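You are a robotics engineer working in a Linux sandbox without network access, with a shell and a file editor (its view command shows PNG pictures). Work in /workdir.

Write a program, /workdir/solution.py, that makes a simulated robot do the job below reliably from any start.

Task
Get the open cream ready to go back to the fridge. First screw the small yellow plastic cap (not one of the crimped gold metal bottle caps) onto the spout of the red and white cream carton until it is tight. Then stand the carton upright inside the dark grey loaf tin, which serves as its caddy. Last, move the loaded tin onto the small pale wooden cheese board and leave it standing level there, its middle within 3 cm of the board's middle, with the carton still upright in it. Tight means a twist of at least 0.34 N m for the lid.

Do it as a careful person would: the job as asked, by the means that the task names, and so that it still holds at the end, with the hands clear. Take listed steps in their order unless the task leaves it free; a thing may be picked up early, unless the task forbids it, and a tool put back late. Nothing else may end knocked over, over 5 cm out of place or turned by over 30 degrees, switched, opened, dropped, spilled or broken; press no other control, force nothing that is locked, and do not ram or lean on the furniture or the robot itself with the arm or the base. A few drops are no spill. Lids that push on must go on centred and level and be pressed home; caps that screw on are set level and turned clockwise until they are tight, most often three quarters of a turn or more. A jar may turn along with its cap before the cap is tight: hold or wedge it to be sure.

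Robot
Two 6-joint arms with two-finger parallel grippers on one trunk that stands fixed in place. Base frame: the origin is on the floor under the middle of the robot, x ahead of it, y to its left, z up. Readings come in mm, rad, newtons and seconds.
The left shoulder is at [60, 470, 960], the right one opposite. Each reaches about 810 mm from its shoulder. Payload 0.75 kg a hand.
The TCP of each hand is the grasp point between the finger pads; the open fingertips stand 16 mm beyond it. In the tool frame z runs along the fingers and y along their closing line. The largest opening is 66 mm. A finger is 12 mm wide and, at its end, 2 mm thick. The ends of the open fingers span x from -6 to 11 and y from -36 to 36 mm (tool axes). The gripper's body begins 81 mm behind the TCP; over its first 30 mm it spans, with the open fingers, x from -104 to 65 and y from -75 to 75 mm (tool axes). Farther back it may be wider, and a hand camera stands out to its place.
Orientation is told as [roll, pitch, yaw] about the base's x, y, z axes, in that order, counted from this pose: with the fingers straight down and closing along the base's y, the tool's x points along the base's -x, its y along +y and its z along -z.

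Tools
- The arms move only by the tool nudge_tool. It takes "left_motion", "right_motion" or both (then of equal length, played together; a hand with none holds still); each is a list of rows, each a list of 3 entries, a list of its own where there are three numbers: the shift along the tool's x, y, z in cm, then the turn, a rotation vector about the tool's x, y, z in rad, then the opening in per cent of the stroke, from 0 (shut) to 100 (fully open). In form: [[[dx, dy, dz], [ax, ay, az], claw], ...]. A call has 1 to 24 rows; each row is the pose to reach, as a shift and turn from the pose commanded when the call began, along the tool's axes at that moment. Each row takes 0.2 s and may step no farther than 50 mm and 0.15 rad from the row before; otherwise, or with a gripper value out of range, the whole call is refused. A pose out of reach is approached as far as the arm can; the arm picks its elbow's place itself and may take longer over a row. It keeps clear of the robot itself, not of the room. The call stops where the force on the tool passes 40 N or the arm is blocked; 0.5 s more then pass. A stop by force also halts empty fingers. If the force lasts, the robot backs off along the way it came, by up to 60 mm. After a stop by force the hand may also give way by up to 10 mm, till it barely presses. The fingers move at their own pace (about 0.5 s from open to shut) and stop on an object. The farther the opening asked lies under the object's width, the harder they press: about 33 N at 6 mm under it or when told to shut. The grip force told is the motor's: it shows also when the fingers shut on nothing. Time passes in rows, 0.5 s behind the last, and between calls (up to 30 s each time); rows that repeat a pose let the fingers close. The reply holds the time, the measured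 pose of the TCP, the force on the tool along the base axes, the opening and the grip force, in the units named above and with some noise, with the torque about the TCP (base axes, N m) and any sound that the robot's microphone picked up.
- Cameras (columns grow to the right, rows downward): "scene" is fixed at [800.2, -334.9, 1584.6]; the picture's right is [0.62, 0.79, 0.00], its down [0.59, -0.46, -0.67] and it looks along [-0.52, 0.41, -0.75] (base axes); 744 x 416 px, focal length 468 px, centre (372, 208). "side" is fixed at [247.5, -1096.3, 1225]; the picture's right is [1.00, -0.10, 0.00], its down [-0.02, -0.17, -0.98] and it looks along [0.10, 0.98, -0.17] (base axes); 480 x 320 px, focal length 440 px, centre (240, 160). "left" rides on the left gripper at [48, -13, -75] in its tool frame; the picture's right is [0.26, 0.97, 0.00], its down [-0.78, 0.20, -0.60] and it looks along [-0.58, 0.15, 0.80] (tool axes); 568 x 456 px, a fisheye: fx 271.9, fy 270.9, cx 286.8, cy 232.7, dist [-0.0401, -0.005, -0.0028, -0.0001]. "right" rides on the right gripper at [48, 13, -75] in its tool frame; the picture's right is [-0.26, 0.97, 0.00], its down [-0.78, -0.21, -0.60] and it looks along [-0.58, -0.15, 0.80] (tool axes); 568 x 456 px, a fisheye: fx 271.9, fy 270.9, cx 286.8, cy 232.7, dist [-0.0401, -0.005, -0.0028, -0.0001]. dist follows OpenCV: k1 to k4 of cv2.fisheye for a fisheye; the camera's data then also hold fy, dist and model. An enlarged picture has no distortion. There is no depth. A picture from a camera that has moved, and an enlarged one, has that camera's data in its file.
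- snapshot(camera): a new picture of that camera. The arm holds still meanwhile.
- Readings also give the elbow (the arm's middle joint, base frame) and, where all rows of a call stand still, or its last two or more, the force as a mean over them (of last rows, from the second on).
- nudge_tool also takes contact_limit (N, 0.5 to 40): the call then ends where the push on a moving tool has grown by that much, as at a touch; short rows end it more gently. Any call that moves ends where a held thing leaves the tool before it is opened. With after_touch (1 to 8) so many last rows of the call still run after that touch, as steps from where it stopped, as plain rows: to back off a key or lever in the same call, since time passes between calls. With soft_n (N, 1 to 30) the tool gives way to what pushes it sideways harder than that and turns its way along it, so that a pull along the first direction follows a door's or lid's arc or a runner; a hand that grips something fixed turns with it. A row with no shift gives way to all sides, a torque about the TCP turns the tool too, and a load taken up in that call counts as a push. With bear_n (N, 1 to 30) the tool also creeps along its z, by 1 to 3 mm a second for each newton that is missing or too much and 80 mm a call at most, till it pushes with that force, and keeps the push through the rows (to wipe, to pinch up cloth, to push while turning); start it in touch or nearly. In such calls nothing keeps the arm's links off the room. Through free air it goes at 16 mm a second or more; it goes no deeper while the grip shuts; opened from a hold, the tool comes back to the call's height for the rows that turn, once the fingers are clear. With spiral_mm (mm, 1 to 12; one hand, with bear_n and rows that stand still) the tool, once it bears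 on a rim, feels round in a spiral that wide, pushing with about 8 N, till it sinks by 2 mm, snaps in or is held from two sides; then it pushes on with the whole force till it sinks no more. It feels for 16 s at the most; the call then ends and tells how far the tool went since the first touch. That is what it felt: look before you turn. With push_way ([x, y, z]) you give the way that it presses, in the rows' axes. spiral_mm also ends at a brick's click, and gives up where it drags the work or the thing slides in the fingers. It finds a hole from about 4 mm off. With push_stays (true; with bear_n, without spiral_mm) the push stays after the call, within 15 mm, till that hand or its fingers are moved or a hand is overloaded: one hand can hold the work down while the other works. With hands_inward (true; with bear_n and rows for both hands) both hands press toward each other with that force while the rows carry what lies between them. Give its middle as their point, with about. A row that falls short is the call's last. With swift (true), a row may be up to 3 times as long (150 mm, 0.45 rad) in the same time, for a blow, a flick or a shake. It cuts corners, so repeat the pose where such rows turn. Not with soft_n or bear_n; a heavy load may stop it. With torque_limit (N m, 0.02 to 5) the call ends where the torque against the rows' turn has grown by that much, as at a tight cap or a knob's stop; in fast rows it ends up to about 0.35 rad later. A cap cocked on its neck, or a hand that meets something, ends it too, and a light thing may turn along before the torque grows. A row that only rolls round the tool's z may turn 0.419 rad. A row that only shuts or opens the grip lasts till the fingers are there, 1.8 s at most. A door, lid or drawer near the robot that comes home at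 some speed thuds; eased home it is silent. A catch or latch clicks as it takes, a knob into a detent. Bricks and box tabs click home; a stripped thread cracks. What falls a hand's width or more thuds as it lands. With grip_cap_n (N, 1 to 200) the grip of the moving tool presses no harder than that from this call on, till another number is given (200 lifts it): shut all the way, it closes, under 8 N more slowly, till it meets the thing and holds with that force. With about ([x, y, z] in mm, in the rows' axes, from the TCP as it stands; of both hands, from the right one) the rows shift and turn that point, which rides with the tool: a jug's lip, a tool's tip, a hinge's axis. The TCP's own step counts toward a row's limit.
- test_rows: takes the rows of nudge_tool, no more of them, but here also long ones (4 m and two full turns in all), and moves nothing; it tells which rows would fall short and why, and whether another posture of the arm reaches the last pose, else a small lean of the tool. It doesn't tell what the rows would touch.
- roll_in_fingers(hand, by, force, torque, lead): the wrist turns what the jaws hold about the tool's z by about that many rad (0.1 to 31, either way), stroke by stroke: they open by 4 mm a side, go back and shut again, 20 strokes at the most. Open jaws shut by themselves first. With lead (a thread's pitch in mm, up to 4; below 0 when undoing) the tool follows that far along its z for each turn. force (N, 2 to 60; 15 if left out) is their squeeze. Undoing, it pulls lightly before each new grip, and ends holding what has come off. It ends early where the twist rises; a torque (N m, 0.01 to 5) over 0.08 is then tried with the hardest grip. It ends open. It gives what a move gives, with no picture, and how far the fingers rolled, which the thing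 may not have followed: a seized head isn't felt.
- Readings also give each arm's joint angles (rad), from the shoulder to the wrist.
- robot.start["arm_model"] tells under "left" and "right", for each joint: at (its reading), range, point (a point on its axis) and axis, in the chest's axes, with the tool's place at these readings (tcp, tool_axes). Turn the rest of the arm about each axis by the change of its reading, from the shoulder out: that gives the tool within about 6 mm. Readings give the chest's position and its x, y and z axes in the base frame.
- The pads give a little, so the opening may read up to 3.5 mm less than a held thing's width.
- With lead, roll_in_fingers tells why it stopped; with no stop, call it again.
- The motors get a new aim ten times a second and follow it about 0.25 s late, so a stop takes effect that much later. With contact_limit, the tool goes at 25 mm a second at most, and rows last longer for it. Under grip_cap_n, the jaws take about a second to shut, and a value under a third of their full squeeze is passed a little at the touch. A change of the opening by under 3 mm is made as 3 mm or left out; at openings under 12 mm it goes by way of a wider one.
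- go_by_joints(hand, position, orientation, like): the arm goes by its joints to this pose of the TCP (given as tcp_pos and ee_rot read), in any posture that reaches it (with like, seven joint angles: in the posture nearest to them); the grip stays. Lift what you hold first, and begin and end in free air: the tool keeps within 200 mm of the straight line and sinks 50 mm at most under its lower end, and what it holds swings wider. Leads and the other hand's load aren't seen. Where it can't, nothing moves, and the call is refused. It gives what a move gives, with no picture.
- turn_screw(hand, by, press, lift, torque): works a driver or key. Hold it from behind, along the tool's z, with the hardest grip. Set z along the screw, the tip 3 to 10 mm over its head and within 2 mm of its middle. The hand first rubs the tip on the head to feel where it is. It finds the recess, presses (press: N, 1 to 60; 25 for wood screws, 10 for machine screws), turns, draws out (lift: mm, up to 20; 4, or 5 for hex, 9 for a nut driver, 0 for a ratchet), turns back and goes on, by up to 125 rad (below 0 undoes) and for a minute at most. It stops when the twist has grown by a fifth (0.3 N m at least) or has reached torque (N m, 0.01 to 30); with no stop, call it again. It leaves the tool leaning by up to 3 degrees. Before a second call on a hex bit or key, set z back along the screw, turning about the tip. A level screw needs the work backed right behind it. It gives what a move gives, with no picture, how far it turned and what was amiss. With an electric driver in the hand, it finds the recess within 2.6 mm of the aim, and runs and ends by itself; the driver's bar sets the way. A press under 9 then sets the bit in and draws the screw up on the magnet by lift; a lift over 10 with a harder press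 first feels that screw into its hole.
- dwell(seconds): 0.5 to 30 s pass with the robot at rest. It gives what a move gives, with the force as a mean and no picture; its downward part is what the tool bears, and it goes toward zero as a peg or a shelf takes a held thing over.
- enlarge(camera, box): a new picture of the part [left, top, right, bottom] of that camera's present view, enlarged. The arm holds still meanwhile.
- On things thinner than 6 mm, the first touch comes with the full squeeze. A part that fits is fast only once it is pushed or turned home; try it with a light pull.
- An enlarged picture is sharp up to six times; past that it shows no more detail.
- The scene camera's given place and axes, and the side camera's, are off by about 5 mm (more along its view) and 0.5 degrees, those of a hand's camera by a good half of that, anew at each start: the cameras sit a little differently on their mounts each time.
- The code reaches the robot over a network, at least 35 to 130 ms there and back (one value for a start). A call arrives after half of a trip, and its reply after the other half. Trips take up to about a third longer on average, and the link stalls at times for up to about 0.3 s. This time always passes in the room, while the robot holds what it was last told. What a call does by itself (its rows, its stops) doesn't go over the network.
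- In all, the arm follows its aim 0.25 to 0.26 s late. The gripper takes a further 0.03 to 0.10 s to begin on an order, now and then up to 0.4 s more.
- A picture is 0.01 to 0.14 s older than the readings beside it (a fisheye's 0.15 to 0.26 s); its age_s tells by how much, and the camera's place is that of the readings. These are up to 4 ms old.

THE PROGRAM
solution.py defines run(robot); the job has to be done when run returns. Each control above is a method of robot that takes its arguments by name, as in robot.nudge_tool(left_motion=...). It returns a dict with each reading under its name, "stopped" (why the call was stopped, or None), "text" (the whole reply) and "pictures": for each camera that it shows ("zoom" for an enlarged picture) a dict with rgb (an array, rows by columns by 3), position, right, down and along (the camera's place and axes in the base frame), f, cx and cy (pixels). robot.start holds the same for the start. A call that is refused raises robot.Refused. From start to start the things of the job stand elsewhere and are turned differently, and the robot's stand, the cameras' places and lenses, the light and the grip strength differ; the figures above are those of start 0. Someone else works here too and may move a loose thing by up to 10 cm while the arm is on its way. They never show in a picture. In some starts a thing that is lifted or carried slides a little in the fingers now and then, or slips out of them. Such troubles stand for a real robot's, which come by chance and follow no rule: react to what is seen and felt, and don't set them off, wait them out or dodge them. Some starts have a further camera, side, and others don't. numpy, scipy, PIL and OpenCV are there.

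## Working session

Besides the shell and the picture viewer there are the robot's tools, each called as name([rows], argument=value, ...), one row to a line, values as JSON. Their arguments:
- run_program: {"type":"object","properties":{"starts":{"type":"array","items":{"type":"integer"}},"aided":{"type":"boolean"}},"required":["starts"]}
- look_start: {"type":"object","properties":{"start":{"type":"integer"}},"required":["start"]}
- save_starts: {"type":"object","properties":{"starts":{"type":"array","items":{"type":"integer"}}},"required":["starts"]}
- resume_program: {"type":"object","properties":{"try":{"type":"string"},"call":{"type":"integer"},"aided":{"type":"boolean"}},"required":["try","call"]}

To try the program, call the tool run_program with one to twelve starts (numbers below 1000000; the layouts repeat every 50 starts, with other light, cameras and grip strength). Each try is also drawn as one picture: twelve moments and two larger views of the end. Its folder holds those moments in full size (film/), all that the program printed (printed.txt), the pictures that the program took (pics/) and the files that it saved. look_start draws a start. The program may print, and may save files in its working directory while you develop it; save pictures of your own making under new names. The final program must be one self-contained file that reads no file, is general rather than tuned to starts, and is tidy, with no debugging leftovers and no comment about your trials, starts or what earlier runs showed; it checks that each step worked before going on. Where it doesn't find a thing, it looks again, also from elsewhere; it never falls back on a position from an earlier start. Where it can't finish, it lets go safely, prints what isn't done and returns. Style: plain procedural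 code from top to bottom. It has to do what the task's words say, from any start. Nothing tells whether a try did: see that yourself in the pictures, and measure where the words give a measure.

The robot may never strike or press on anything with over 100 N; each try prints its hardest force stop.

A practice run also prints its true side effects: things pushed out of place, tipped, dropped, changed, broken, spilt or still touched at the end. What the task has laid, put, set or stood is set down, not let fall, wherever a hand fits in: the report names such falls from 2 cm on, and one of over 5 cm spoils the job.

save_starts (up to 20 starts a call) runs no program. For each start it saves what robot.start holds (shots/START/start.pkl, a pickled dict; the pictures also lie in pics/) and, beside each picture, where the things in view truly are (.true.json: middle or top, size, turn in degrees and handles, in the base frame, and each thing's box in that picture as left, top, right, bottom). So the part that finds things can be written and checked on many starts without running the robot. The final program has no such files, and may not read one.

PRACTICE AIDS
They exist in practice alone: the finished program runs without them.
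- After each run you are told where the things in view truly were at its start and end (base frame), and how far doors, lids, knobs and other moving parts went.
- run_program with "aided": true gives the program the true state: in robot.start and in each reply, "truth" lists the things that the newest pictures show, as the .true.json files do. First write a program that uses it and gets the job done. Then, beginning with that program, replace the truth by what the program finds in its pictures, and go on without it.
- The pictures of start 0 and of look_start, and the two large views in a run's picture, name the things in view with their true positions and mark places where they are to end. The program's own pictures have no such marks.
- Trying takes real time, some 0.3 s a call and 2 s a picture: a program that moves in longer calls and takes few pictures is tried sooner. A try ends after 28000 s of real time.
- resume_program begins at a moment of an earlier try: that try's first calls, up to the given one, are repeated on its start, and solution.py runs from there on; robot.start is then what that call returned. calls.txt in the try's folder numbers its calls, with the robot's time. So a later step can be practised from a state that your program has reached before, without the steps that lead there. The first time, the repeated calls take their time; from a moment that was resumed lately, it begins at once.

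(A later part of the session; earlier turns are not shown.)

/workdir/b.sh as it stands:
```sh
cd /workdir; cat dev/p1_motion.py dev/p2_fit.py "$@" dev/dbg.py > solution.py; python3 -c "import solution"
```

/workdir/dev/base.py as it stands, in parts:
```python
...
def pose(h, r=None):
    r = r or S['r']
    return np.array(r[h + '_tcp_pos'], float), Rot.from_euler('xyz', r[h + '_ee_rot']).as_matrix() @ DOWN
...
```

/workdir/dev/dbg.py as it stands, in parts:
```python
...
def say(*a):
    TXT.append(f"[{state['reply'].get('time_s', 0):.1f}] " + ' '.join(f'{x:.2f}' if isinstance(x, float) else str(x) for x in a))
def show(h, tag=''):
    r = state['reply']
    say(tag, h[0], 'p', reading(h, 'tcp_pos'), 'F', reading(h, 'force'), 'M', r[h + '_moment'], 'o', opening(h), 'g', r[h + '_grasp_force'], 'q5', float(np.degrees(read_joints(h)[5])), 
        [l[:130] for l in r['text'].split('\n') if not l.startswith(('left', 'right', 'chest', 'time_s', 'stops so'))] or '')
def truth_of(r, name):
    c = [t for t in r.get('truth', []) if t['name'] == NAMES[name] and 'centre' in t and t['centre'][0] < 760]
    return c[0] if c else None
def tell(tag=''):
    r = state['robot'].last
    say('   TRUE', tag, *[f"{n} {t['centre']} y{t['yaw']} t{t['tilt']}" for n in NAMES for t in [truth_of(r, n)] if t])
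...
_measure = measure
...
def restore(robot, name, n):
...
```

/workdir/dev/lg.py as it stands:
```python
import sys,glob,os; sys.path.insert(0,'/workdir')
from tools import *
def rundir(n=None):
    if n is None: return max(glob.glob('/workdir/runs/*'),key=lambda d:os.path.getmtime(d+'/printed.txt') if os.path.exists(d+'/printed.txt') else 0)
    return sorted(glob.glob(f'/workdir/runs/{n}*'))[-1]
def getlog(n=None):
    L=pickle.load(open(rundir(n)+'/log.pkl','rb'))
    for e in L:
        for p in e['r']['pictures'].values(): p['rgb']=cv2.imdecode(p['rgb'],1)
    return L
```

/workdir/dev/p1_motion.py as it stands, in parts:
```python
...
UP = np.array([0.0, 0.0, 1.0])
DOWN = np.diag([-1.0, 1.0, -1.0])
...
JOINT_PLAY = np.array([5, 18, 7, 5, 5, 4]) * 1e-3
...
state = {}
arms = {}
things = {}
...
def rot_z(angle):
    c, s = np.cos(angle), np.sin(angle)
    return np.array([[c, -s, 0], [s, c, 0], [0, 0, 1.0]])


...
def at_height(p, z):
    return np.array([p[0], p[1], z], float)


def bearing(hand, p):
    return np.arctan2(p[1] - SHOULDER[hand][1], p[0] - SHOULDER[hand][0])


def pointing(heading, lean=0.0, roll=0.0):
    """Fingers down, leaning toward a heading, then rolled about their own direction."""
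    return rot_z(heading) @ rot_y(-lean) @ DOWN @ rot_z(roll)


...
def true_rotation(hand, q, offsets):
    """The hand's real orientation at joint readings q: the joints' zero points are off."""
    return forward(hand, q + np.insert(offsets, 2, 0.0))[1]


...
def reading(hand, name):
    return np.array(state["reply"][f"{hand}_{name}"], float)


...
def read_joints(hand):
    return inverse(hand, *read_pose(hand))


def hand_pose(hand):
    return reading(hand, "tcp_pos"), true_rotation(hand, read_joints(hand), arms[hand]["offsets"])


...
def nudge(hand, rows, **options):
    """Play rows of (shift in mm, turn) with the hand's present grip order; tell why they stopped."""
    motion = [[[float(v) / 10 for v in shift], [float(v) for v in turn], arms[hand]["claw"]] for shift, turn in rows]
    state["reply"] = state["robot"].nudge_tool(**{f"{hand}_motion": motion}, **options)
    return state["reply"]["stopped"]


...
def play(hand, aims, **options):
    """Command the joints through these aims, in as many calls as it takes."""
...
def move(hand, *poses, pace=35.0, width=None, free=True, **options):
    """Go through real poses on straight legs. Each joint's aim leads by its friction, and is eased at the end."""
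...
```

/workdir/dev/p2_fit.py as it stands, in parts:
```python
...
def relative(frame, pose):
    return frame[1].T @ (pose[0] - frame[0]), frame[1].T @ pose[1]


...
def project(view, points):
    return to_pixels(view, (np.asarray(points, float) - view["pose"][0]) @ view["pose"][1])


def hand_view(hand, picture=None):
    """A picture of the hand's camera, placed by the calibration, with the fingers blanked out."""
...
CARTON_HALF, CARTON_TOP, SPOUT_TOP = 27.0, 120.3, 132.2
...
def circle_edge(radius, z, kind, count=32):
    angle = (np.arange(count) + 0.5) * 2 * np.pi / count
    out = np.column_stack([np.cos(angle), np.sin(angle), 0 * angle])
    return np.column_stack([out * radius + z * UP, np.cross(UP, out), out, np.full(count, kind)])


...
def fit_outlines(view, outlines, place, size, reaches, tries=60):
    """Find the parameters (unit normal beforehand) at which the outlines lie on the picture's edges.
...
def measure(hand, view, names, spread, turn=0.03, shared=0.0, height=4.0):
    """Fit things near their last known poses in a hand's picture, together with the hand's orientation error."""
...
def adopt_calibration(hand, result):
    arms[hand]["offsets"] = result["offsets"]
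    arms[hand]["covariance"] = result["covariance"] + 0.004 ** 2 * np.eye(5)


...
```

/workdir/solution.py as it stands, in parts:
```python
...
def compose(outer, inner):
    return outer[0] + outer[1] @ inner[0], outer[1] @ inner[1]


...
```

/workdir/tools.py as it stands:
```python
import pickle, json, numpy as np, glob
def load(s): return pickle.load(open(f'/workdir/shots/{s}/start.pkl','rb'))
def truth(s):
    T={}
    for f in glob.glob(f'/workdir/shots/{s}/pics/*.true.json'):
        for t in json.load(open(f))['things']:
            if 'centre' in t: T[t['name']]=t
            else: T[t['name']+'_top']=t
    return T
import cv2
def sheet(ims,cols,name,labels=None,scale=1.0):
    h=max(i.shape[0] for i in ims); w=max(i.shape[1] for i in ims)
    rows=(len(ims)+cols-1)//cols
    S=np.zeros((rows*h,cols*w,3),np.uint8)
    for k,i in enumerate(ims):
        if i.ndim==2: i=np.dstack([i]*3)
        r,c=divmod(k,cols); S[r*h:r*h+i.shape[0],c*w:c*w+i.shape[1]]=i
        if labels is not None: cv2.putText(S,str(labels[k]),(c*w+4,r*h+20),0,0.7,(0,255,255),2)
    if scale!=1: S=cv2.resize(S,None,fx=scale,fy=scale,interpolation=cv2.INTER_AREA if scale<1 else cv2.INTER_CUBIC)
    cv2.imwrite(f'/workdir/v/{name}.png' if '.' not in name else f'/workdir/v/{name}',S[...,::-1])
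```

View /workdir/runs/009_start12/film.png

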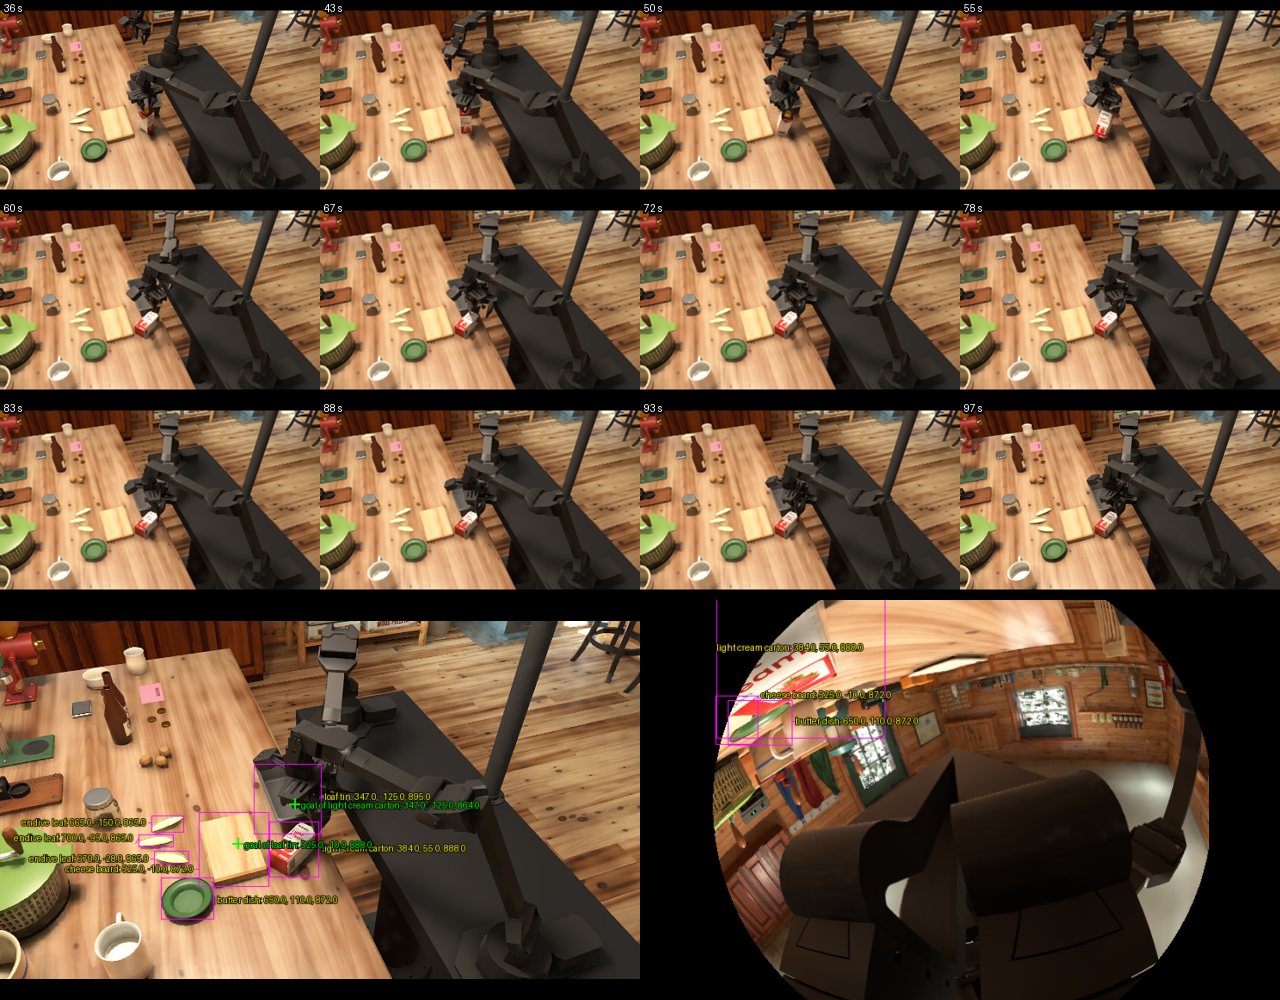

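```bash
cd /workdir; cat >> dev/p1_motion.py <<'E'


def twist(hand, angle, step=0.14, **options):
    """Roll the wrist alone; positive is clockwise for fingers that point down."""
    count = int(np.ceil(abs(angle) / step))
    return play(hand, [arms[hand]["aim"] + np.eye(6)[5] * angle * min(k + 1, count) / count for k in range(count + 2)], **options)
E
cat > dev/x4.py <<'E'
def look(hand, names, *a, **k):
    v = hand_view(hand); res = measure(hand, v, names, *a, **k); adopt_calibration(hand, res)
    for n in names: things[n]['pose'] = res['poses'][n]
    return v
def run(robot):
    restore(robot, '006_start12', 15); h='left'; Z=np.zeros(3)
    L = pickle.load(open('/workdir/runs/006_start12/log.pkl', 'rb')); arms[h]['aim'] = L[15]['arms'][h]['aim']
    arms[h]['aim'] = [e for e in L if e['n'] == 16][0]['arms'][h]['aim']
    g = np.array([2.6, 0.3, 18.4]); R = hand_pose(h)[1]; R = pointing(bearing(h, things['carton']['pose'][0]), 0, -2.7)
    for off in ([4, 0], [3, 0], [2, 0], [-2, 0], [0, 2], [0, 0], [1, 0], [-1, 0], [0, 1], [0, -1]):
        look(h, ['carton'], 2, height=2)
        C = things['carton']['pose'][0] + R @ [*off, 0]
        move(h, (C + (SPOUT_TOP + 4) * UP - R @ g, R), pace=5)
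        move(h, (C + (SPOUT_TOP - 10) * UP - R @ g, R), pace=3, free=False); show(h, str(off)); hand_view(h); tell()
        twist(h, 0.5); show(h, 'twisted'); hand_view(h); tell()
        twist(h, -0.6); 
        move(h, (C + (SPOUT_TOP + 12) * UP - R @ g, R), pace=8); show(h, 'up'); 
E
bash b.sh dev/x4.py
```

```text
(no output)
```

resume_program(try="006_start12", call=15, aided=true)

```text
start 12: the program ran to its end; ended at 125 s after 80 calls; force stops 0; side effects: cream carton/cap is still touched; picture: runs/010_start12/film.png
truly, at the start (base frame, mm): light cream carton middle [393.0, 64.0, 926.0], turned -143.0 degrees; loaf tin top [347.0, -123.0, 864.0], turned 90.0 degrees; loaf tin middle [347.0, -123.0, 895.0], turned 90.0 degrees; cheese board middle [525.0, -10.0, 872.0], turned 90.0 degrees; lid middle [420.0, 250.0, 865.0], turned 90.0 degrees; butter dish middle [650.0, 110.0, 872.0], turned 90.0 degrees
truly, at the end (base frame, mm): light cream carton middle [382.0, 77.0, 926.0], turned -123.0 degrees; loaf tin top [347.0, -123.0, 864.0], turned 90.0 degrees; loaf tin middle [347.0, -123.0, 895.0], turned 90.0 degrees; cheese board middle [525.0, -10.0, 872.0], turned 90.0 degrees; lid middle [382.0, 74.0, 1014.0], turned -136.0 degrees; butter dish middle [650.0, 110.0, 872.0], turned 90.0 degrees; endive leaf middle [670.0, -28.0, 865.0], turned 148.0 degrees; endive leaf middle [700.0, -95.0, 865.0], turned 170.0 degrees; endive leaf middle [665.0, -150.0, 865.0], turned -166.0 degrees; walnut middle [635.0, -445.0, 875.0], turned 90.0 degrees; walnut middle [650.0, -402.0, 875.0], turned 140.0 degrees; cream jug middle [780.0, 207.0, 910.0], turned 90.0 degrees
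```

```bash
cd /workdir; cat runs/010*/trace.txt | sed 's/ tin \[[0-9]*\.0,.*//' | cut -c1-230
```

```text
[24.3]   #16 measure l carton [390.2  63.8 861.9] -142.7 q0.34/0.86 off [ 0.3 -0.1  0.6  0.3 -2.3]
[28.8] [4, 0] l p [ 391.2   61.2 1012.5] F [-7.9 10.3 -0.3] M [-0.2, -0.19, 0.03] o 26.60 g 12.50 q5 -151.99 
[28.8]    TRUE  cap [393.0, 60.0, 999.0] y-134.0 t2 carton [393.0, 64.0, 927.0] y-143.0 t0
[30.7] twisted l p [ 389.9   59.8 1012.4] F [  6.1 -10.4  14.3] M [0.46, 0.29, 0.1] o 26.60 g 12.50 q5 -123.66 
[30.7]    TRUE  cap [390.0, 58.0, 999.0] y-163.0 t2 carton [393.0, 64.0, 926.0] y-143.0 t0
[34.7] up l p [ 390.8   60.5 1020.3] F [-3.4  2.2 -2.3] M [-0.25, -0.12, 0.0] o 26.60 g 12.00 q5 -152.16 
[34.7]   #24 measure l carton [390.2  63.7 861.9] -143.2 q0.34/0.84 off [ 0.4 -0.   0.5  0.4 -2.4]
[38.4] [3, 0] l p [ 391.7   62.1 1007.9] F [-5.4  6.5 -2.9] M [-0.38, -0.25, 0.02] o 26.60 g 13.00 q5 -151.71 
[38.4]    TRUE  cap [393.0, 61.0, 994.0] y-135.0 t1 carton [394.0, 60.0, 927.0] y-143.0 t1
[40.4] twisted l p [ 391.1   62.5 1007.5] F [-9.4 10.1 -6.1] M [-0.35, -0.19, 0.03] o 26.60 g 12.50 q5 -123.35 
[40.4]    TRUE  cap [392.0, 62.0, 994.0] y-164.0 t0 carton [392.0, 61.0, 927.0] y-158.0 t0
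[44.5] up l p [ 391.9   61.8 1026.4] F [ 10.4 -15.1   6.7] M [0.33, 0.2, 0.06] o 26.60 g 12.20 q5 -151.58 
[44.5]   #32 measure l carton [389.6  62.1 860. ] -147.0 q0.36/0.88 off [ 0.7  0.1  0.5  0.5 -2.8]
[48.6] [2, 0] l p [ 390.2   62.7 1011.6] F [ 14.2 -17.9  16.8] M [0.47, 0.07, -0.01] o 26.60 g 12.30 q5 -151.06 
[48.6]    TRUE  cap [392.0, 61.0, 998.0] y-136.0 t1 carton [393.0, 62.0, 927.0] y-150.0 t0
[50.6] twisted l p [ 389.4   64.2 1007.7] F [-15.7  17.7  -8.2] M [-0.46, -0.27, 0.03] o 26.60 g 12.30 q5 -122.81 
[50.6]    TRUE  cap [390.0, 63.0, 994.0] y-164.0 t1 carton [391.0, 63.0, 927.0] y-153.0 t1
[54.6] up l p [ 388.9   63.5 1019.4] F [ 11.4 -15.6   8.6] M [0.34, 0.26, 0.04] o 26.60 g 12.10 q5 -150.94 
[54.6]   #40 measure l carton [387.8  65.1 860.5] -145.4 q0.20/0.85 off [ 0.6  0.   0.4  0.4 -2.6]
[58.5] [-2, 0] l p [ 387.5   70.2 1012. ] F [ 8.  -8.4 11.5] M [0.25, 0.24, 0.01] o 26.60 g 12.00 q5 -151.48 
[58.5]    TRUE  cap [390.0, 69.0, 999.0] y-136.0 t1 carton [390.0, 66.0, 927.0] y-130.0 t0
[60.4] twisted l p [ 387.3   69.3 1012.4] F [ 2.4 -2.2  5.4] M [-0.18, 0.07, 0.03] o 26.60 g 12.80 q5 -122.97 
[60.4]    TRUE  cap [388.0, 68.0, 999.0] y-164.0 t1 carton [388.0, 67.0, 927.0] y-130.0 t2
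[64.4] up l p [ 386.    69.5 1022.4] F [ 14.2 -17.6   8.9] M [0.26, 0.31, -0.03] o 26.60 g 12.50 q5 -151.42 
[64.4]   #48 measure l carton [387.4  64.7 859.5] -146.1 q0.30/0.89 off [ 0.6 -0.1  0.2  0.3 -2.7]
[68.6] [0, 2] l p [ 385.1   67.  1012.1] F [-9.7 10.3 -2.1] M [-0.3, -0.27, 0.04] o 26.60 g 12.30 q5 -151.62 
[68.6]    TRUE  cap [387.0, 66.0, 999.0] y-136.0 t1 carton [390.0, 66.0, 927.0] y-130.0 t0
[70.6] twisted l p [ 386.    67.7 1011.8] F [-3.3  3.6  3.7] M [0.02, 0.07, 0.03] o 26.60 g 13.00 q5 -123.30 
[70.6]    TRUE  cap [387.0, 66.0, 998.0] y-164.0 t1 carton [390.0, 66.0, 926.0] y-130.0 t0
[74.6] up l p [ 386.    66.7 1023.4] F [ 3.1 -5.   2.2] M [0.31, 0.13, 0.06] o 26.60 g 12.00 q5 -151.74 
[74.6]   #56 measure l carton [385.3  66.9 857.9] -145.4 q0.21/0.88 off [ 0.6 -0.4  0.2 -0.  -2.6]
[78.8] [0, 0] l p [ 385.2   70.2 1011.9] F [-5.4  8.1  3.2] M [-0.41, -0.24, 0.02] o 26.60 g 12.30 q5 -151.66 
[78.8]    TRUE  cap [387.0, 69.0, 999.0] y-135.0 t1 carton [389.0, 66.0, 927.0] y-130.0 t0
[80.8] twisted l p [ 385.9   71.8 1011.9] F [-8.9 12.2 -1.5] M [-0.32, -0.25, 0.03] o 26.60 g 11.90 q5 -123.37 
[80.8]    TRUE  cap [387.0, 71.0, 999.0] y-164.0 t1 carton [389.0, 65.0, 927.0] y-130.0 t1
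[84.9] up l p [ 384.3   70.1 1020.5] F [-5.8  7.4 -3.7] M [0.02, 0.02, -0.05] o 26.60 g 11.90 q5 -151.54 
[84.9]   #64 measure l carton [386.9  65.  859.1] -146.5 q0.26/0.89 off [ 0.7 -0.4  0.2  0.  -2.7]
[88.9] [1, 0] l p [ 386.6   66.1 1007.3] F [-0.6  0.   2.8] M [-0.06, 0.04, 0.01] o 26.60 g 12.60 q5 -151.23 
[88.9]    TRUE  cap [388.0, 65.0, 994.0] y-136.0 t0 carton [388.0, 65.0, 927.0] y-128.0 t0
[90.8] twisted l p [ 387.1   66.6 1007.2] F [ 7.2 -8.   6.9] M [0.13, 0.24, 0.05] o 26.60 g 12.70 q5 -123.03 
[90.8]    TRUE  cap [388.0, 65.0, 994.0] y-164.0 t0 carton [388.0, 66.0, 927.0] y-140.0 t0
[94.9] up l p [ 386.7   65.9 1023.3] F [ 11.7 -15.1   8.8] M [0.32, 0.26, -0.01] o 26.60 g 12.30 q5 -151.23 
[94.9]   #72 measure l carton [386.5  65.8 859.1] -146.7 q0.17/0.86 off [ 0.7 -0.5  0.1 -0.2 -2.8]
[99.2] [-1, 0] l p [ 386.4   69.6 1011.8] F [-7.2  9.8 -0.5] M [-0.28, -0.31, 0.03] o 26.60 g 12.60 q5 -151.15 
[99.2]    TRUE  cap [388.0, 68.0, 999.0] y-136.0 t0 carton [388.0, 66.0, 927.0] y-121.0 t0
[101.1] twisted l p [ 385.9   68.8 1011.4] F [ 2.9 -2.1  6.8] M [-0.37, -0.3, 0.05] o 26.60 g 12.70 q5 -122.84 
[101.1]    TRUE  cap [387.0, 68.0, 998.0] y-164.0 t1 carton [387.0, 66.0, 926.0] y-124.0 t0
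[105.1] up l p [ 385.    70.8 1024. ] F [-6.3  7.9 -4.5] M [0.12, 0.14, 0.05] o 26.60 g 12.90 q5 -151.21 
[105.1]   #80 measure l carton [383.5  70.  860.4] -146.2 q0.24/0.86 off [ 0.6 -0.5  0.1 -0.2 -2.7]
[109.2] [0, 1] l p [ 381.5   72.  1011.6] F [-14.2  18.4  -6.1] M [-0.3, -0.22, -0.04] o 26.60 g 12.30 q5 -151.31 
[109.2]    TRUE  cap [383.0, 71.0, 999.0] y-135.0 t1 carton [385.0, 72.0, 927.0] y-120.0 t1
[111.1] twisted l p [ 383.6   72.1 1011.6] F [ 0.8 -1.8  4. ] M [0.04, 0.14, 0.06] o 26.60 g 11.90 q5 -123.22 
[111.1]    TRUE  cap [385.0, 71.0, 999.0] y-163.0 t1 carton [385.0, 72.0, 926.0] y-120.0 t0
[115.1] up l p [ 382.5   73.8 1023.7] F [-2.   3.  -1.6] M [0.17, 0.14, -0.03] o 26.60 g 12.30 q5 -151.33 
[115.1]   #88 measure l carton [381.5  73.4 860.9] -146.9 q0.22/0.87 off [ 0.7 -0.6  0.  -0.2 -2.8]
[118.9] [0, -1] l p [ 381.9   75.7 1007. ] F [ 13.4 -16.2  13.6] M [0.45, 0.35, 0.04] o 26.60 g 12.80 q5 -150.92 
[118.9]    TRUE  cap [383.0, 75.0, 994.0] y-135.0 t0 carton [383.0, 75.0, 927.0] y-112.0 t0
[120.9] twisted l p [ 382.    76.9 1007.2] F [-13.3  16.4  -8.8] M [-0.35, -0.19, 0.0] o 26.60 g 12.50 q5 -122.73 
[120.9]    TRUE  cap [383.0, 76.0, 994.0] y-164.0 t1 carton [382.0, 77.0, 927.0] y-135.0 t1
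[124.9] up l p [ 380.7   75.4 1027. ] F [-12.9  16.4 -10.8] M [-0.27, -0.33, 0.01] o 26.60 g 12.70 q5 -150.94 
```

```bash
cd /workdir; cat > dev/x4.py <<'E'
def hide(view, points):
    mask = np.zeros(view['rgb'].shape[:2], np.uint8)
    cv2.fillConvexPoly(mask, cv2.convexHull(np.round(project(view, points)).astype(np.int32)), 1)
    view['image'][mask > 0] = np.nan
def look(hand, names, g, *a, **k):
    v = hand_view(hand)
    p, R = v['tool']
    hide(v, np.vstack([circle_edge(15, z, 0)[:, :3] for z in (-1, 12)]) @ (R @ DOWN).T + p + R @ g)
    res = measure(hand, v, names, *a, **k); adopt_calibration(hand, res)
    for n in names: things[n]['pose'] = res['poses'][n]
    return v
def run(robot):
    restore(robot, '006_start12', 15); h='left'; Z=np.zeros(3)
    L = pickle.load(open('/workdir/runs/006_start12/log.pkl', 'rb'))
    arms[h]['aim'] = [e for e in L if e['n'] == 16][0]['arms'][h]['aim']
    g = np.array([2.6, 0.3, 18.4]); R = pointing(bearing(h, things['carton']['pose'][0]), 0, -2.7)
    for off in ([4, 0], [-3, 0], [0, 3], [0, -3], [2, 2], [0, 0]):
        C = things['carton']['pose'][0]
        move(h, (C + (SPOUT_TOP + 22) * UP - R @ g - 12 * R[:, 0], R), pace=10)
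        look(h, ['carton'], g, 3, turn=0.2, height=2); tell()
        C = things['carton']['pose'][0] + R @ [*off, 0]
        move(h, (C + (SPOUT_TOP + 8) * UP - R @ g, R), (C + (SPOUT_TOP - 2) * UP - R @ g, R), pace=4, free=False); show(h, str(off)); hand_view(h); tell()
        nudge(h, [(Z, Z)] * 3, bear_n=6, spiral_mm=5); say(state['reply']['text'].split('\n')[-1]); show(h, 'spiral'); hand_view(h); tell()
        robot.dwell(seconds=1); state['reply'] = robot.last; show(h, 'dwell')
        arms[h]['aim'] = read_joints(h); arms[h]['doubt'] = (3 * JOINT_PLAY) ** 2
        P = C + (SPOUT_TOP + 16) * UP - R @ g
        move(h, (at_height(reading(h, 'tcp_pos'), P[2]), R), pace=8); show(h, 'up ' + str(P)); 
E
bash b.sh dev/x4.py
```

```text
(no output)
```

resume_program(try="006_start12", call=15, aided=true)

```text
start 12: the program ran to its end; ended at 167 s after 48 calls; force stops 0; side effects: cream carton is still touched; cream carton/cap is still touched; picture: runs/011_start12/film.png
truly, at the start (base frame, mm): light cream carton middle [393.0, 64.0, 926.0], turned -143.0 degrees; loaf tin top [347.0, -123.0, 864.0], turned 90.0 degrees; loaf tin middle [347.0, -123.0, 895.0], turned 90.0 degrees; cheese board middle [525.0, -10.0, 872.0], turned 90.0 degrees; lid middle [420.0, 250.0, 865.0], turned 90.0 degrees; butter dish middle [650.0, 110.0, 872.0], turned 90.0 degrees
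truly, at the end (base frame, mm): light cream carton middle [394.0, 62.0, 925.0], turned -142.0 degrees; loaf tin top [347.0, -123.0, 864.0], turned 90.0 degrees; loaf tin middle [347.0, -123.0, 895.0], turned 90.0 degrees; cheese board middle [525.0, -10.0, 872.0], turned 90.0 degrees; lid middle [390.0, 64.0, 1007.0], turned -128.0 degrees; butter dish middle [650.0, 110.0, 872.0], turned 90.0 degrees; endive leaf middle [670.0, -28.0, 865.0], turned 148.0 degrees; endive leaf middle [665.0, -150.0, 865.0], turned -166.0 degrees; endive leaf middle [700.0, -95.0, 865.0], turned 170.0 degrees; walnut middle [635.0, -445.0, 875.0], turned 90.0 degrees; walnut middle [650.0, -402.0, 875.0], turned 140.0 degrees; cream jug middle [780.0, 207.0, 910.0], turned 90.0 degrees
```

```bash
cd /workdir; cat runs/011*/trace.txt | sed 's/ tin \[[0-9]*\.0,.*//' | cut -c1-330
```

```text
[26.0]   #17 measure l carton [391.   63.7 860.8] -141.3 q0.57/0.69 off [ 0.2  0.1  0.8  0.6 -2.2]
[26.0]    TRUE  cap [391.0, 76.0, 1013.0] y-134.0 t1 carton [393.0, 64.0, 926.0] y-143.0 t0
[29.4] [4, 0] l p [ 390.1   60.4 1012.6] F [ 2.5 -3.8  2.4] M [-0.14, -0.19, 0.07] o 26.60 g 12.50 q5 -152.27 
[29.4]    TRUE  cap [392.0, 59.0, 999.0] y-134.0 t2 carton [393.0, 64.0, 927.0] y-143.0 t0
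[44.5] stopped in row 3 (left hand): it sank and bears again, or is held from two sides; the commanded pose is now the measured one
[44.5] spiral l p [392.9  60.7 996.9] F [ 15.9 -18.3  14.6] M [0.36, 0.34, 0.03] o 25.80 g 14.40 q5 -151.84 ['the left tool went since the first touch: [2.6, -0.3, -14.8]', 'stopped in row 3 (left hand): it sank and bears again, or is held from two sides; the commanded pose is now the measured one']
[44.5]    TRUE  cap [394.0, 61.0, 994.0] y-131.0 t22 carton [393.0, 64.0, 925.0] y-143.0 t0
[46.3] dwell l p [392.8  60.7 997.1] F [ 14.6 -17.3  11.3] M [0.33, 0.32, 0.04] o 25.80 g 14.20 q5 -151.83 
[48.3] up [ 391.6   62.4 1027.4] l p [ 394.    62.4 1028.7] F [ 2.2 -2.4  1. ] M [0.24, 0.31, -0.02] o 25.80 g 14.30 q5 -151.83 
[49.9]   #25 measure l carton [391.1  64.1 860.6] -141.0 q0.66/0.68 off [ 0.2  0.   0.8  0.5 -2.1]
[49.9]    TRUE  cap [388.0, 76.0, 1025.0] y-130.0 t21 carton [393.0, 64.0, 926.0] y-143.0 t0
[52.8] [-3, 0] l p [ 387.8   68.4 1015.1] F [-10.9  13.   -9.5] M [-0.37, -0.2, 0.03] o 25.80 g 14.10 q5 -151.69 
[52.8]    TRUE  cap [389.0, 69.0, 1012.0] y-130.0 t20 carton [393.0, 64.0, 926.0] y-143.0 t0
[58.5] stopped in row 3 (left hand): it sank and bears again, or is held from two sides; the commanded pose is now the measured one
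[58.5] spiral l p [390.   66.1 997.5] F [-6.8  9.7 -4.6] M [-0.36, -0.2, -0.01] o 25.10 g 16.30 q5 -151.53 ['the left tool went since the first touch: [1.2, -1.5, -4.7]', 'stopped in row 3 (left hand): it sank and bears again, or is held from two sides; the commanded pose is now the measured one']
[58.5]    TRUE  cap [390.0, 69.0, 996.0] y-130.0 t15 carton [393.0, 64.0, 926.0] y-143.0 t0
[60.3] dwell l p [389.9  66.1 998.2] F [-5.1  7.1 -3.2] M [-0.36, -0.22, -0.01] o 25.10 g 16.50 q5 -151.54 
[62.3] up [ 390.    69.6 1027.2] l p [ 389.6   65.5 1030.6] F [-13.6  17.4 -10.2] M [-0.37, -0.23, -0.03] o 25.10 g 15.90 q5 -152.10 
[63.9]   #33 measure l carton [390.4  64.1 860.6] -141.1 q0.62/0.70 off [ 0.2 -0.1  0.9  0.4 -2.1]
[63.9]    TRUE  cap [390.0, 82.0, 1026.0] y-129.0 t13 carton [393.0, 64.0, 926.0] y-143.0 t0
[66.9] [0, 3] l p [ 385.    65.8 1010.4] F [-10.9  13.3  -8.7] M [-0.27, -0.35, 0.02] o 25.10 g 16.00 q5 -152.10 
[66.9]    TRUE  cap [385.0, 69.0, 1009.0] y-129.0 t13 carton [393.0, 64.0, 926.0] y-143.0 t0
[84.7] chest axes: [[1.0, 0.0, 0.0003], [0.0, 1.0, 0.0], [-0.0003, 0.0, 1.0]]
[84.7] spiral l p [ 386.2   65.4 1005.4] F [  9.2 -12.   25.4] M [0.52, 0.08, 0.0] o 25.10 g 15.30 q5 -152.10 ['the left tool went since the first touch: [0.0, 1.0, -2.2]']
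[84.7]    TRUE  cap [386.0, 69.0, 1004.0] y-130.0 t15 carton [394.0, 64.0, 924.0] y-143.0 t0
[86.4] dwell l p [ 385.9   65.6 1005.2] F [  8.9 -11.   25.1] M [0.5, -0.01, 0.0] o 25.10 g 16.10 q5 -152.08 
[88.2] up [ 387.1   65.9 1027.2] l p [ 387.3   64.7 1010. ] F [ 0.4 -0.1  2.5] M [0.09, 0.13, 0.0] o 25.10 g 16.40 q5 -152.45 
[90.1]   #41 measure l carton [391.5  63.2 860.4] -140.9 q0.66/0.71 off [ 0.2 -0.1  0.8  0.4 -2.1]
[90.1]    TRUE  cap [389.0, 81.0, 1024.0] y-129.0 t12 carton [393.0, 64.0, 926.0] y-143.0 t0
[93.1] [0, -3] l p [ 390.8   65.8 1003.8] F [-4.6  5.4 -6.3] M [-0.26, -0.11, -0.04] o 25.10 g 16.20 q5 -151.58 
[93.1]    TRUE  cap [391.0, 69.0, 1002.0] y-129.0 t13 carton [393.0, 64.0, 926.0] y-143.0 t0
[111.0] chest axes: [[1.0, 0.0, 0.0003], [0.0, 1.0, 0.0], [-0.0003, 0.0, 1.0]]
[111.0] spiral l p [395.4  63.3 996.9] F [-15.9  16.7   7.7] M [-0.37, -0.03, -0.05] o 25.10 g 15.70 q5 -151.62 ['the left tool went since the first touch: [3.9, -1.9, -2.3]']
[111.0]    TRUE  cap [396.0, 66.0, 995.0] y-129.0 t16 carton [396.0, 61.0, 926.0] y-143.0 t3
[112.8] dwell l p [395.5  63.  997.1] F [-13.2  13.9   8.7] M [-0.26, 0.03, -0.05] o 25.10 g 15.60 q5 -151.63 
[114.8] up [ 394.    66.5 1027. ] l p [ 398.2   62.6 1004.8] F [ 4.7 -9.2  4.9] M [0.24, 0.15, 0.01] o 25.10 g 16.10 q5 -151.74 
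[116.8]   #49 measure l carton [391.6  62.4 860.3] -140.6 q0.62/0.73 off [ 0.2 -0.1  0.8  0.4 -2.1]
[116.8]    TRUE  cap [392.0, 83.0, 1029.0] y-128.0 t12 carton [394.0, 63.0, 926.0] y-142.0 t0
[120.3] [2, 2] l p [ 388.8   61.4 1009.5] F [ 12.7 -16.3  10.5] M [0.39, 0.22, 0.04] o 25.10 g 16.10 q5 -152.56 
[120.3]    TRUE  cap [389.0, 64.0, 1008.0] y-129.0 t13 carton [394.0, 63.0, 926.0] y-142.0 t0
[137.4] chest axes: [[1.0, 0.0, 0.0002], [0.0, 1.0, 0.0], [-0.0002, 0.0, 1.0]]
[137.4] spiral l p [ 390.5   60.5 1006.2] F [-5.   6.6 11. ] M [0.13, -0.18, -0.02] o 25.10 g 15.70 q5 -152.74 ['the left tool went since the first touch: [1.3, -0.9, -2.1]']
[137.4]    TRUE  cap [391.0, 63.0, 1004.0] y-129.0 t16 carton [395.0, 62.0, 925.0] y-142.0 t1
[139.2] dwell l p [ 390.5   60.4 1006.2] F [-4.2  5.5 12.4] M [0.1, -0.19, 0.04] o 25.10 g 16.10 q5 -152.74 
[141.0] up [ 389.8   62.6 1026.9] l p [ 390.8   59.8 1009.9] F [-5.9  8.1 -2. ] M [0.03, 0.04, -0.03] o 25.10 g 16.30 q5 -152.08 
[142.8]   #57 measure l carton [392.4  62.4 860.2] -140.3 q0.63/0.68 off [ 0.2 -0.1  0.8  0.3 -2.1]
[142.8]    TRUE  cap [391.0, 79.0, 1023.0] y-128.0 t12 carton [394.0, 63.0, 926.0] y-142.0 t0
[145.8] [0, 0] l p [ 389.4   62.  1009.5] F [ 5.4 -6.1  3.1] M [-0.14, -0.08, 0.01] o 25.10 g 15.60 q5 -151.86 
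[145.8]    TRUE  cap [390.0, 65.0, 1008.0] y-129.0 t13 carton [394.0, 63.0, 926.0] y-142.0 t0
[163.2] chest axes: [[1.0, 0.0, 0.0003], [0.0, 1.0, 0.0], [-0.0003, 0.0, 1.0]]
[163.2] spiral l p [ 389.1   61.5 1005.6] F [ 6.  -9.8 24.6] M [0.48, 0.08, 0.03] o 25.10 g 15.20 q5 -151.72 ['the left tool went since the first touch: [-0.5, -0.3, -2.4]']
[163.2]    TRUE  cap [390.0, 65.0, 1004.0] y-129.0 t16 carton [395.0, 62.0, 924.0] y-142.0 t0
[165.0] dwell l p [ 389.2   61.6 1005.5] F [-0.8  0.1 17.8] M [0.27, -0.17, 0.05] o 25.10 g 16.10 q5 -151.71 
[166.9] up [ 392.    65.  1026.8] l p [ 390.3   61.  1008.9] F [ 12.1 -16.3  13.5] M [0.27, 0.15, -0.02] o 25.10 g 15.50 q5 -152.39 
```

```bash
cd /workdir; cat > dev/ov.py <<'E'
import sys; sys.path.insert(0,'/workdir'); sys.path.insert(0,'/workdir/dev')
from lg import *
import solution as S
np.set_printoptions(precision=2,suppress=True,linewidth=200)
def at(L,n):
    "restore the state at call n and return its hand view"
    i=[k for k,e in enumerate(L) if e['n']==n][0]; e=L[i]
    S.arms.update(e['arms'])
    for h in S.arms: S.arms[h].setdefault('wrist',1.0)
    S.state['reply']=[x['r'] for x in L[:i+1] if 'left_opening' in x['r']][-1]
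    for name, outline, height in (("cap", S.cap_outline, S.CAP_HEIGHT), ("carton", S.open_carton_outline, S.CARTON_TOP), ("tin", S.tin_outline, S.TIN_HEIGHT), ("board", S.board_outline, S.BOARD_HEIGHT)):
        S.things[name]={"outline":outline,"height":height,"pose":e['things'].get(name)}
    h=e['kw'].get('camera','left')
    return h,S.hand_view(h,e['r']['pictures'][h])
def crop(view,c,half,z,pts=(),gain=1.0):
    M=np.array([[z,0,(half-c[0])*z],[0,z,(half-c[1])*z]],float)
    im=cv2.warpAffine(np.clip(view['rgb']*gain,0,255).astype(np.uint8),M,(int(2*half*z),)*2,flags=cv2.INTER_CUBIC)
    for p in pts:
        q=M@[p[0],p[1],1]; cv2.circle(im,(int(round(q[0])),int(round(q[1]))),1,(0,255,255),-1)
    return im
def outline_px(view,outline,pose):
    e=outline(pose[1].T@(view['pose'][0]-pose[0])); return S.project(view,e[:,:3]@pose[1].T+pose[0])
E
python3 - <<'E'
import sys; sys.path.insert(0,'dev')
from ov import *
L=getlog('006'); ims=[]
for n,g in ((9,[1.8,-.2,17.4]),(12,[1.1,.3,20]),(14,[2.6,.3,18.4]),(18,[2.6,.3,18.4]),(22,[2.6,.3,18.4]),(34,[2.6,.3,18.4])):
    h,v=at(L,n); pose=S.compose(v['tool'],(np.array(g),S.DOWN))
    ims.append(crop(v,S.project(v,pose[0]),70,4,outline_px(v,S.cap_outline,pose),1.3))
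sheet(ims,3,'a.jpg')
E
```

```text
(no output)
```

View /workdir/v/a.jpg

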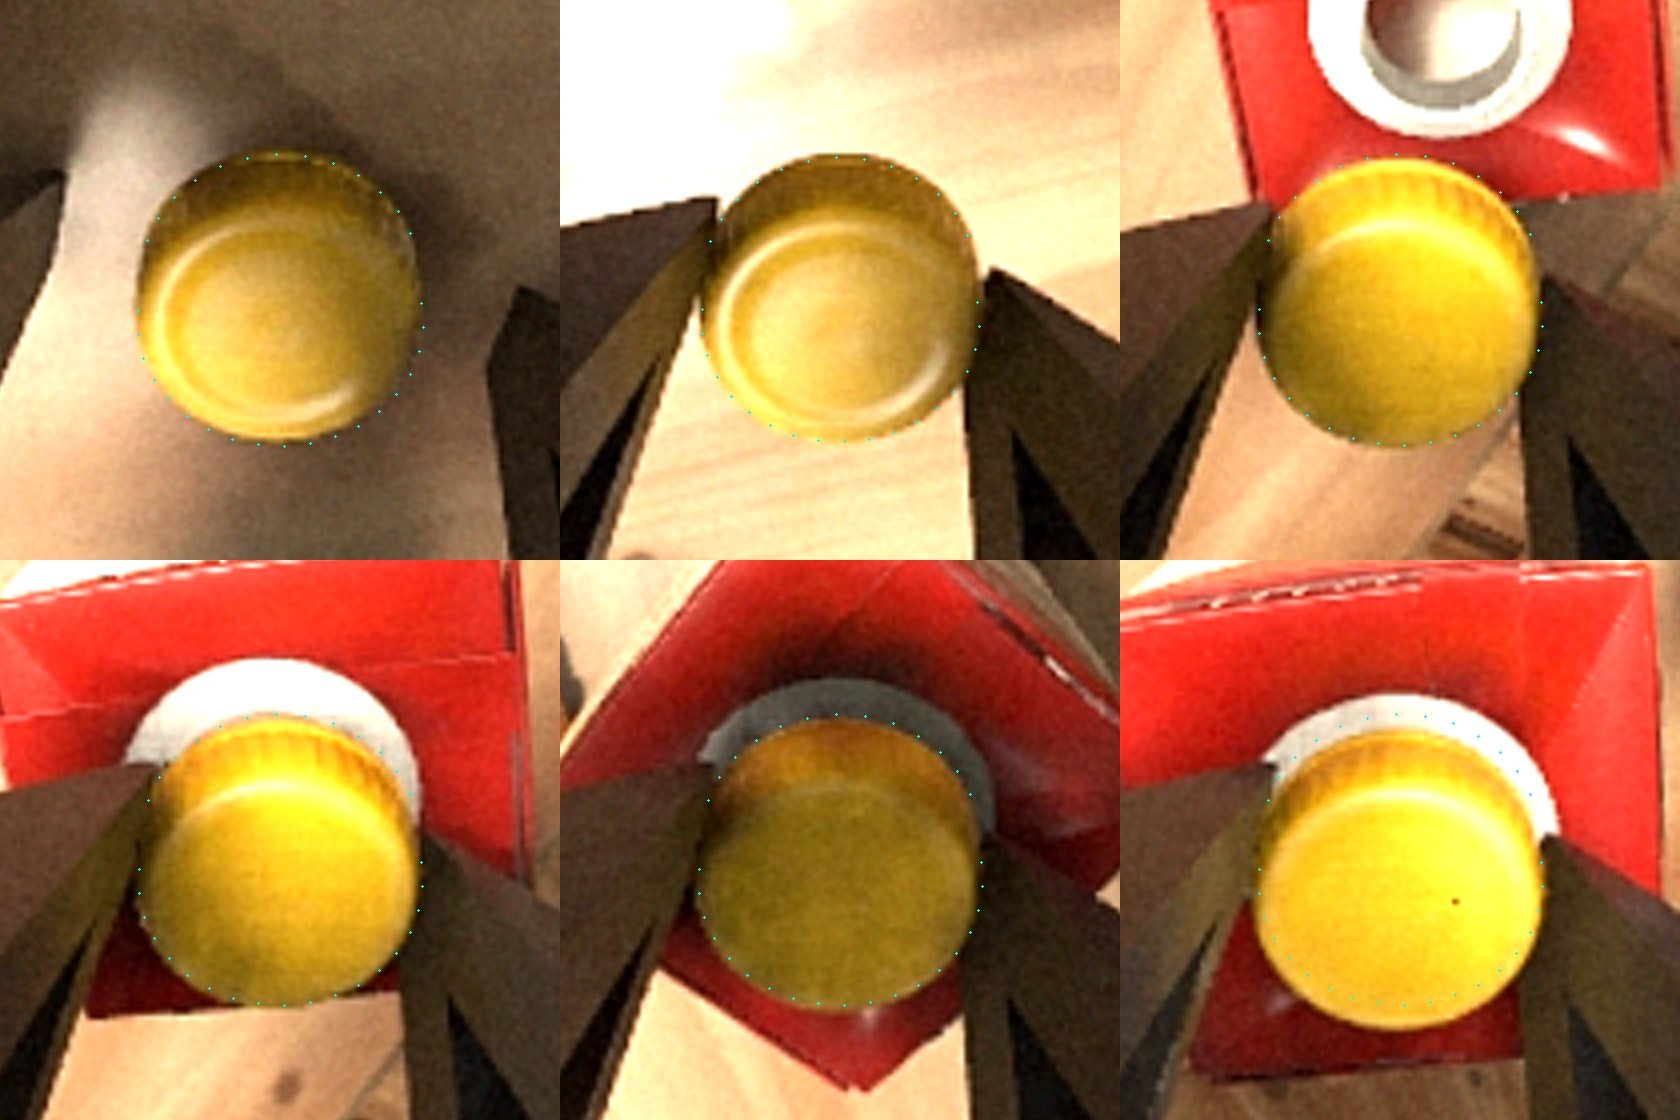

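```bash
cd /workdir; cat > dev/t1.py <<'E'
import sys; sys.path.insert(0,'dev')
from ov import *
def hide(view, points):
    mask = np.zeros(view['rgb'].shape[:2], np.uint8)
    cv2.fillConvexPoly(mask, cv2.convexHull(np.round(S.project(view, points)).astype(np.int32)), 1)
    view['image'][mask > 0] = np.nan
def tr(e,n): return S.truth_of(e['r'],n)
for run,ns in (('006',(12,14,16,18,20,22,24,26,28)),('010',None)):
    L=getlog(run)
    for e in L:
        if e['name']!='snapshot' or (ns and e['n'] not in ns): continue
        h,v=at(L,e['n']); arm=S.arms[h]; g0=np.array([2,0,19.])
        x,cov,[(s,seen)]=S.fit_outlines(v,[S.cap_outline],lambda x:[S.relative(arm['mount'],(g0+x*[3,1,4],S.DOWN))],3,(16,6,3,3))
        g=g0+x*[3,1,4]; p,R=v['tool']
        hide(v, np.vstack([S.circle_edge(14.5, z, 0)[:, :3] for z in (-.5, 11)]) @ (R @ S.DOWN).T + p + R @ g)
        t=tr(e,'carton'); k=tr(e,'cap')
        S.things['carton']['pose']=(np.array([t['centre'][0]-2,t['centre'][1],860.]),S.rot_z(np.radians(t['yaw'])))
        r=S._measure(h,v,['carton'],3,turn=.05,height=3)
        Rt=S.true_rotation(h,v['joints'],r['offsets'])
        sp=S.relative((p,Rt),(r['poses']['carton'][0]+S.SPOUT_TOP*S.UP,np.eye(3)))[0]
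        d=R.T@(np.array(t['centre'][:2]+[992.2+5.7])-k['centre'])
        print(run,e['n'],'cap',g,'%.2f'%s,'spout',sp,'%.2f'%r['quality']['carton'][0],'diff',sp-g,'true',d,t['tilt'])
E
python3 dev/t1.py
```

```text
006 12 cap [ 1.01  0.32 20.21] 0.87 spout [ -76.82 -172.19   55.23] 0.60 diff [ -77.83 -172.51   35.02] true [ -76.9  -170.84   37.45] 0
006 14 cap [ 2.72  0.29 18.17] 0.94 spout [21.53  0.23 45.78] 0.68 diff [18.81 -0.06 27.61] true [19.93 -1.21 27.07] 0
006 16 cap [ 1.1   0.42 20.45] 0.68 spout [ 1.47  0.28 26.19] 0.57 diff [ 0.37 -0.14  5.74] true [ 1.18 -0.72 10.1 ] 0
006 18 cap [ 1.34 -0.28 19.27] 0.63 spout [ 1.52  0.2  17.11] 0.57 diff [ 0.17  0.48 -2.15] true [ 0.24 -0.97  0.11] 0
006 20 cap [ 1.47 -0.18 18.93] 0.58 spout [ 1.5   0.23 17.06] 0.57 diff [ 0.02  0.41 -1.87] true [ 0.24 -0.97  0.11] 0
006 22 cap [ 1.76  0.27 17.88] 0.78 spout [ 0.14  0.53 17.52] 0.60 diff [-1.62  0.26 -0.36] true [ 0.89 -0.61 -3.88] 0
006 24 cap [ 1.59  0.3  18.29] 0.75 spout [-0.03  0.12 15.76] 0.60 diff [-1.62 -0.18 -2.53] true [-0.06 -0.14 -4.9 ] 0
006 26 cap [ 0.94  0.36 18.55] 0.78 spout [ 0.29 -1.06 16.16] 0.42 diff [-0.65 -1.42 -2.39] true [-1.01  0.48 -4.88] 1
006 28 cap [ 1.54  0.   18.89] 0.70 spout [-0.52  1.06 17.66] 0.56 diff [-2.05  1.06 -1.23] true [-0.26  0.1  -5.89] 1
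010 16 cap [ 1.28  0.24 20.2 ] 0.58 spout [ 0.96 -0.44 30.29] 0.56 diff [-0.32 -0.68 10.09] true [ 1.18 -0.71 10.1 ] 0
010 19 cap [ 1.34  0.06 18.37] 0.75 spout [-3.12  0.23 18.14] 0.57 diff [-4.46  0.17 -0.23] true [-3.91 -0.95  1.  ] 0
010 21 cap [ 2.28  0.27 17.09] 0.59 spout [-4.5   0.85 21.68] 0.49 diff [-6.77  0.58  4.59] true [-6.58 -1.38  0.98] 0
010 24 cap [ 0.9  -0.09 19.75] 0.66 spout [-3.32 -0.21 25.77] 0.57 diff [-4.22 -0.13  6.03] true [-4.85 -1.22  9.1 ] 0
010 27 cap [ 1.66  0.06 17.79] 0.75 spout [ 0.89  0.83 16.72] 0.51 diff [-0.77  0.78 -1.07] true [ 1.25 -0.74 -3.89] 1
010 29 cap [ 1.57  0.11 17.77] 0.87 spout [ 1.58  1.34 12.19] 0.54 diff [ 0.    1.23 -5.58] true [ 0.99 -0.27 -3.89] 0
010 32 cap [ 1.47  0.39 19.53] 0.86 spout [-0.34  1.19 32.71] 0.55 diff [-1.8   0.8  13.18] true [-0.94 -0.28 14.1 ] 0
010 35 cap [ 1.24  0.02 18.35] 0.63 spout [ 0.11  0.18 16.8 ] 0.54 diff [-1.13  0.16 -1.55] true [-0.74 -1.21  0.1 ] 0
010 37 cap [ 1.57  0.13 17.58] 0.80 spout [ 0.24  0.51 17.08] 0.66 diff [-1.33  0.39 -0.5 ] true [-0.23 -0.99 -3.9 ] 1
010 40 cap [ 1.19  0.01 19.12] 0.59 spout [-1.72  1.58 25.1 ] 0.63 diff [-2.91  1.57  5.98] true [-3.82 -0.96  8.13] 0
010 43 cap [ 1.31 -0.1  18.57] 0.67 spout [ 4.02  1.87 19.47] 0.51 diff [2.7  1.96 0.89] true [2.89 0.74 1.14] 0
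010 45 cap [ 1.56  0.26 17.68] 0.74 spout [ 0.29  2.3  23.47] 0.71 diff [-1.27  2.03  5.8 ] true [ 0.95 -0.23  1.12] 2
010 48 cap [ 1.76  0.29 18.93] 0.80 spout [ 4.53 -0.33 30.99] 0.60 diff [ 2.78 -0.62 12.07] true [ 2.46 -1.51 11.09] 0
010 51 cap [ 1.21 -0.21 18.61] 0.60 spout [ 1.88 -1.38 17.58] 0.60 diff [ 0.67 -1.16 -1.03] true [ 0.7  -2.91  1.13] 0
010 53 cap [ 1.47  0.12 17.66] 0.79 spout [-0.09 -2.23 22.98] 0.70 diff [-1.57 -2.35  5.32] true [-0.74 -2.9   0.15] 0
010 56 cap [ 1.8  -0.09 18.54] 0.67 spout [ 2.01 -0.53 28.74] 0.59 diff [ 0.21 -0.43 10.2 ] true [ 0.45 -1.95 12.1 ] 0
010 59 cap [ 1.51 -0.14 18.34] 0.73 spout [ 4.89  0.43 17.  ] 0.54 diff [ 3.38  0.57 -1.34] true [ 3.36 -1.2   1.2 ] 0
010 61 cap [ 1.35  0.08 19.58] 0.51 spout [ 6.02 -2.37 22.71] 0.51 diff [ 4.67 -2.44  3.12] true [ 5.31 -3.39  1.24] 1
010 64 cap [ 1.73  0.35 18.92] 0.77 spout [ 6.42 -1.36 26.75] 0.53 diff [ 4.69 -1.71  7.83] true [ 4.66 -2.01  9.06] 0
010 67 cap [ 1.48  0.13 17.5 ] 0.77 spout [ 0.59  0.85 17.34] 0.58 diff [-0.89  0.72 -0.16] true [ 0.07 -0.01 -3.9 ] 0
010 69 cap [ 1.37  0.12 17.6 ] 0.84 spout [-0.04  0.54 17.6 ] 0.67 diff [-1.4   0.42  0.01] true [-0.93  0.2  -3.91] 0
010 72 cap [ 1.5   0.41 18.95] 0.76 spout [ 1.01  1.45 28.17] 0.56 diff [-0.49  1.03  9.22] true [-0.98 -0.25 11.1 ] 0
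010 75 cap [ 1.64  0.02 17.51] 0.71 spout [ 3.27  2.01 20.  ] 0.54 diff [1.62 1.99 2.49] true [1.92 0.49 1.14] 0
010 77 cap [ 1.38  0.49 18.24] 0.71 spout [ 2.26 -0.03 22.27] 0.65 diff [ 0.88 -0.53  4.02] true [ 1.93 -0.5   0.14] 0
010 80 cap [ 1.15  0.49 19.58] 0.88 spout [-0.2   1.83 32.95] 0.56 diff [-1.35  1.34 13.37] true [-1.18  0.7  13.1 ] 0
010 83 cap [ 1.71  0.01 17.33] 0.76 spout [ 0.93 -0.03 17.38] 0.51 diff [-0.78 -0.04  0.05] true [-0.52 -2.17  1.1 ] 1
010 85 cap [ 1.33  0.16 17.71] 0.72 spout [-0.68 -0.01 22.35] 0.58 diff [-2.   -0.17  4.64] true [-0.99  0.27  1.08] 0
010 88 cap [ 1.28  0.51 19.27] 0.85 spout [-1.28  1.07 35.29] 0.62 diff [-2.56  0.57 16.03] true [-2.19  0.52 13.1 ] 0
010 91 cap [ 1.79  0.15 16.85] 0.83 spout [ 0.2   0.75 17.36] 0.61 diff [-1.58  0.6   0.5 ] true [ 0.05 -0.   -3.9 ] 0
010 93 cap [ 1.6   0.18 17.12] 0.87 spout [ 0.16  0.71 17.21] 0.66 diff [-1.44  0.53  0.09] true [-0.7   1.2  -3.91] 1
```

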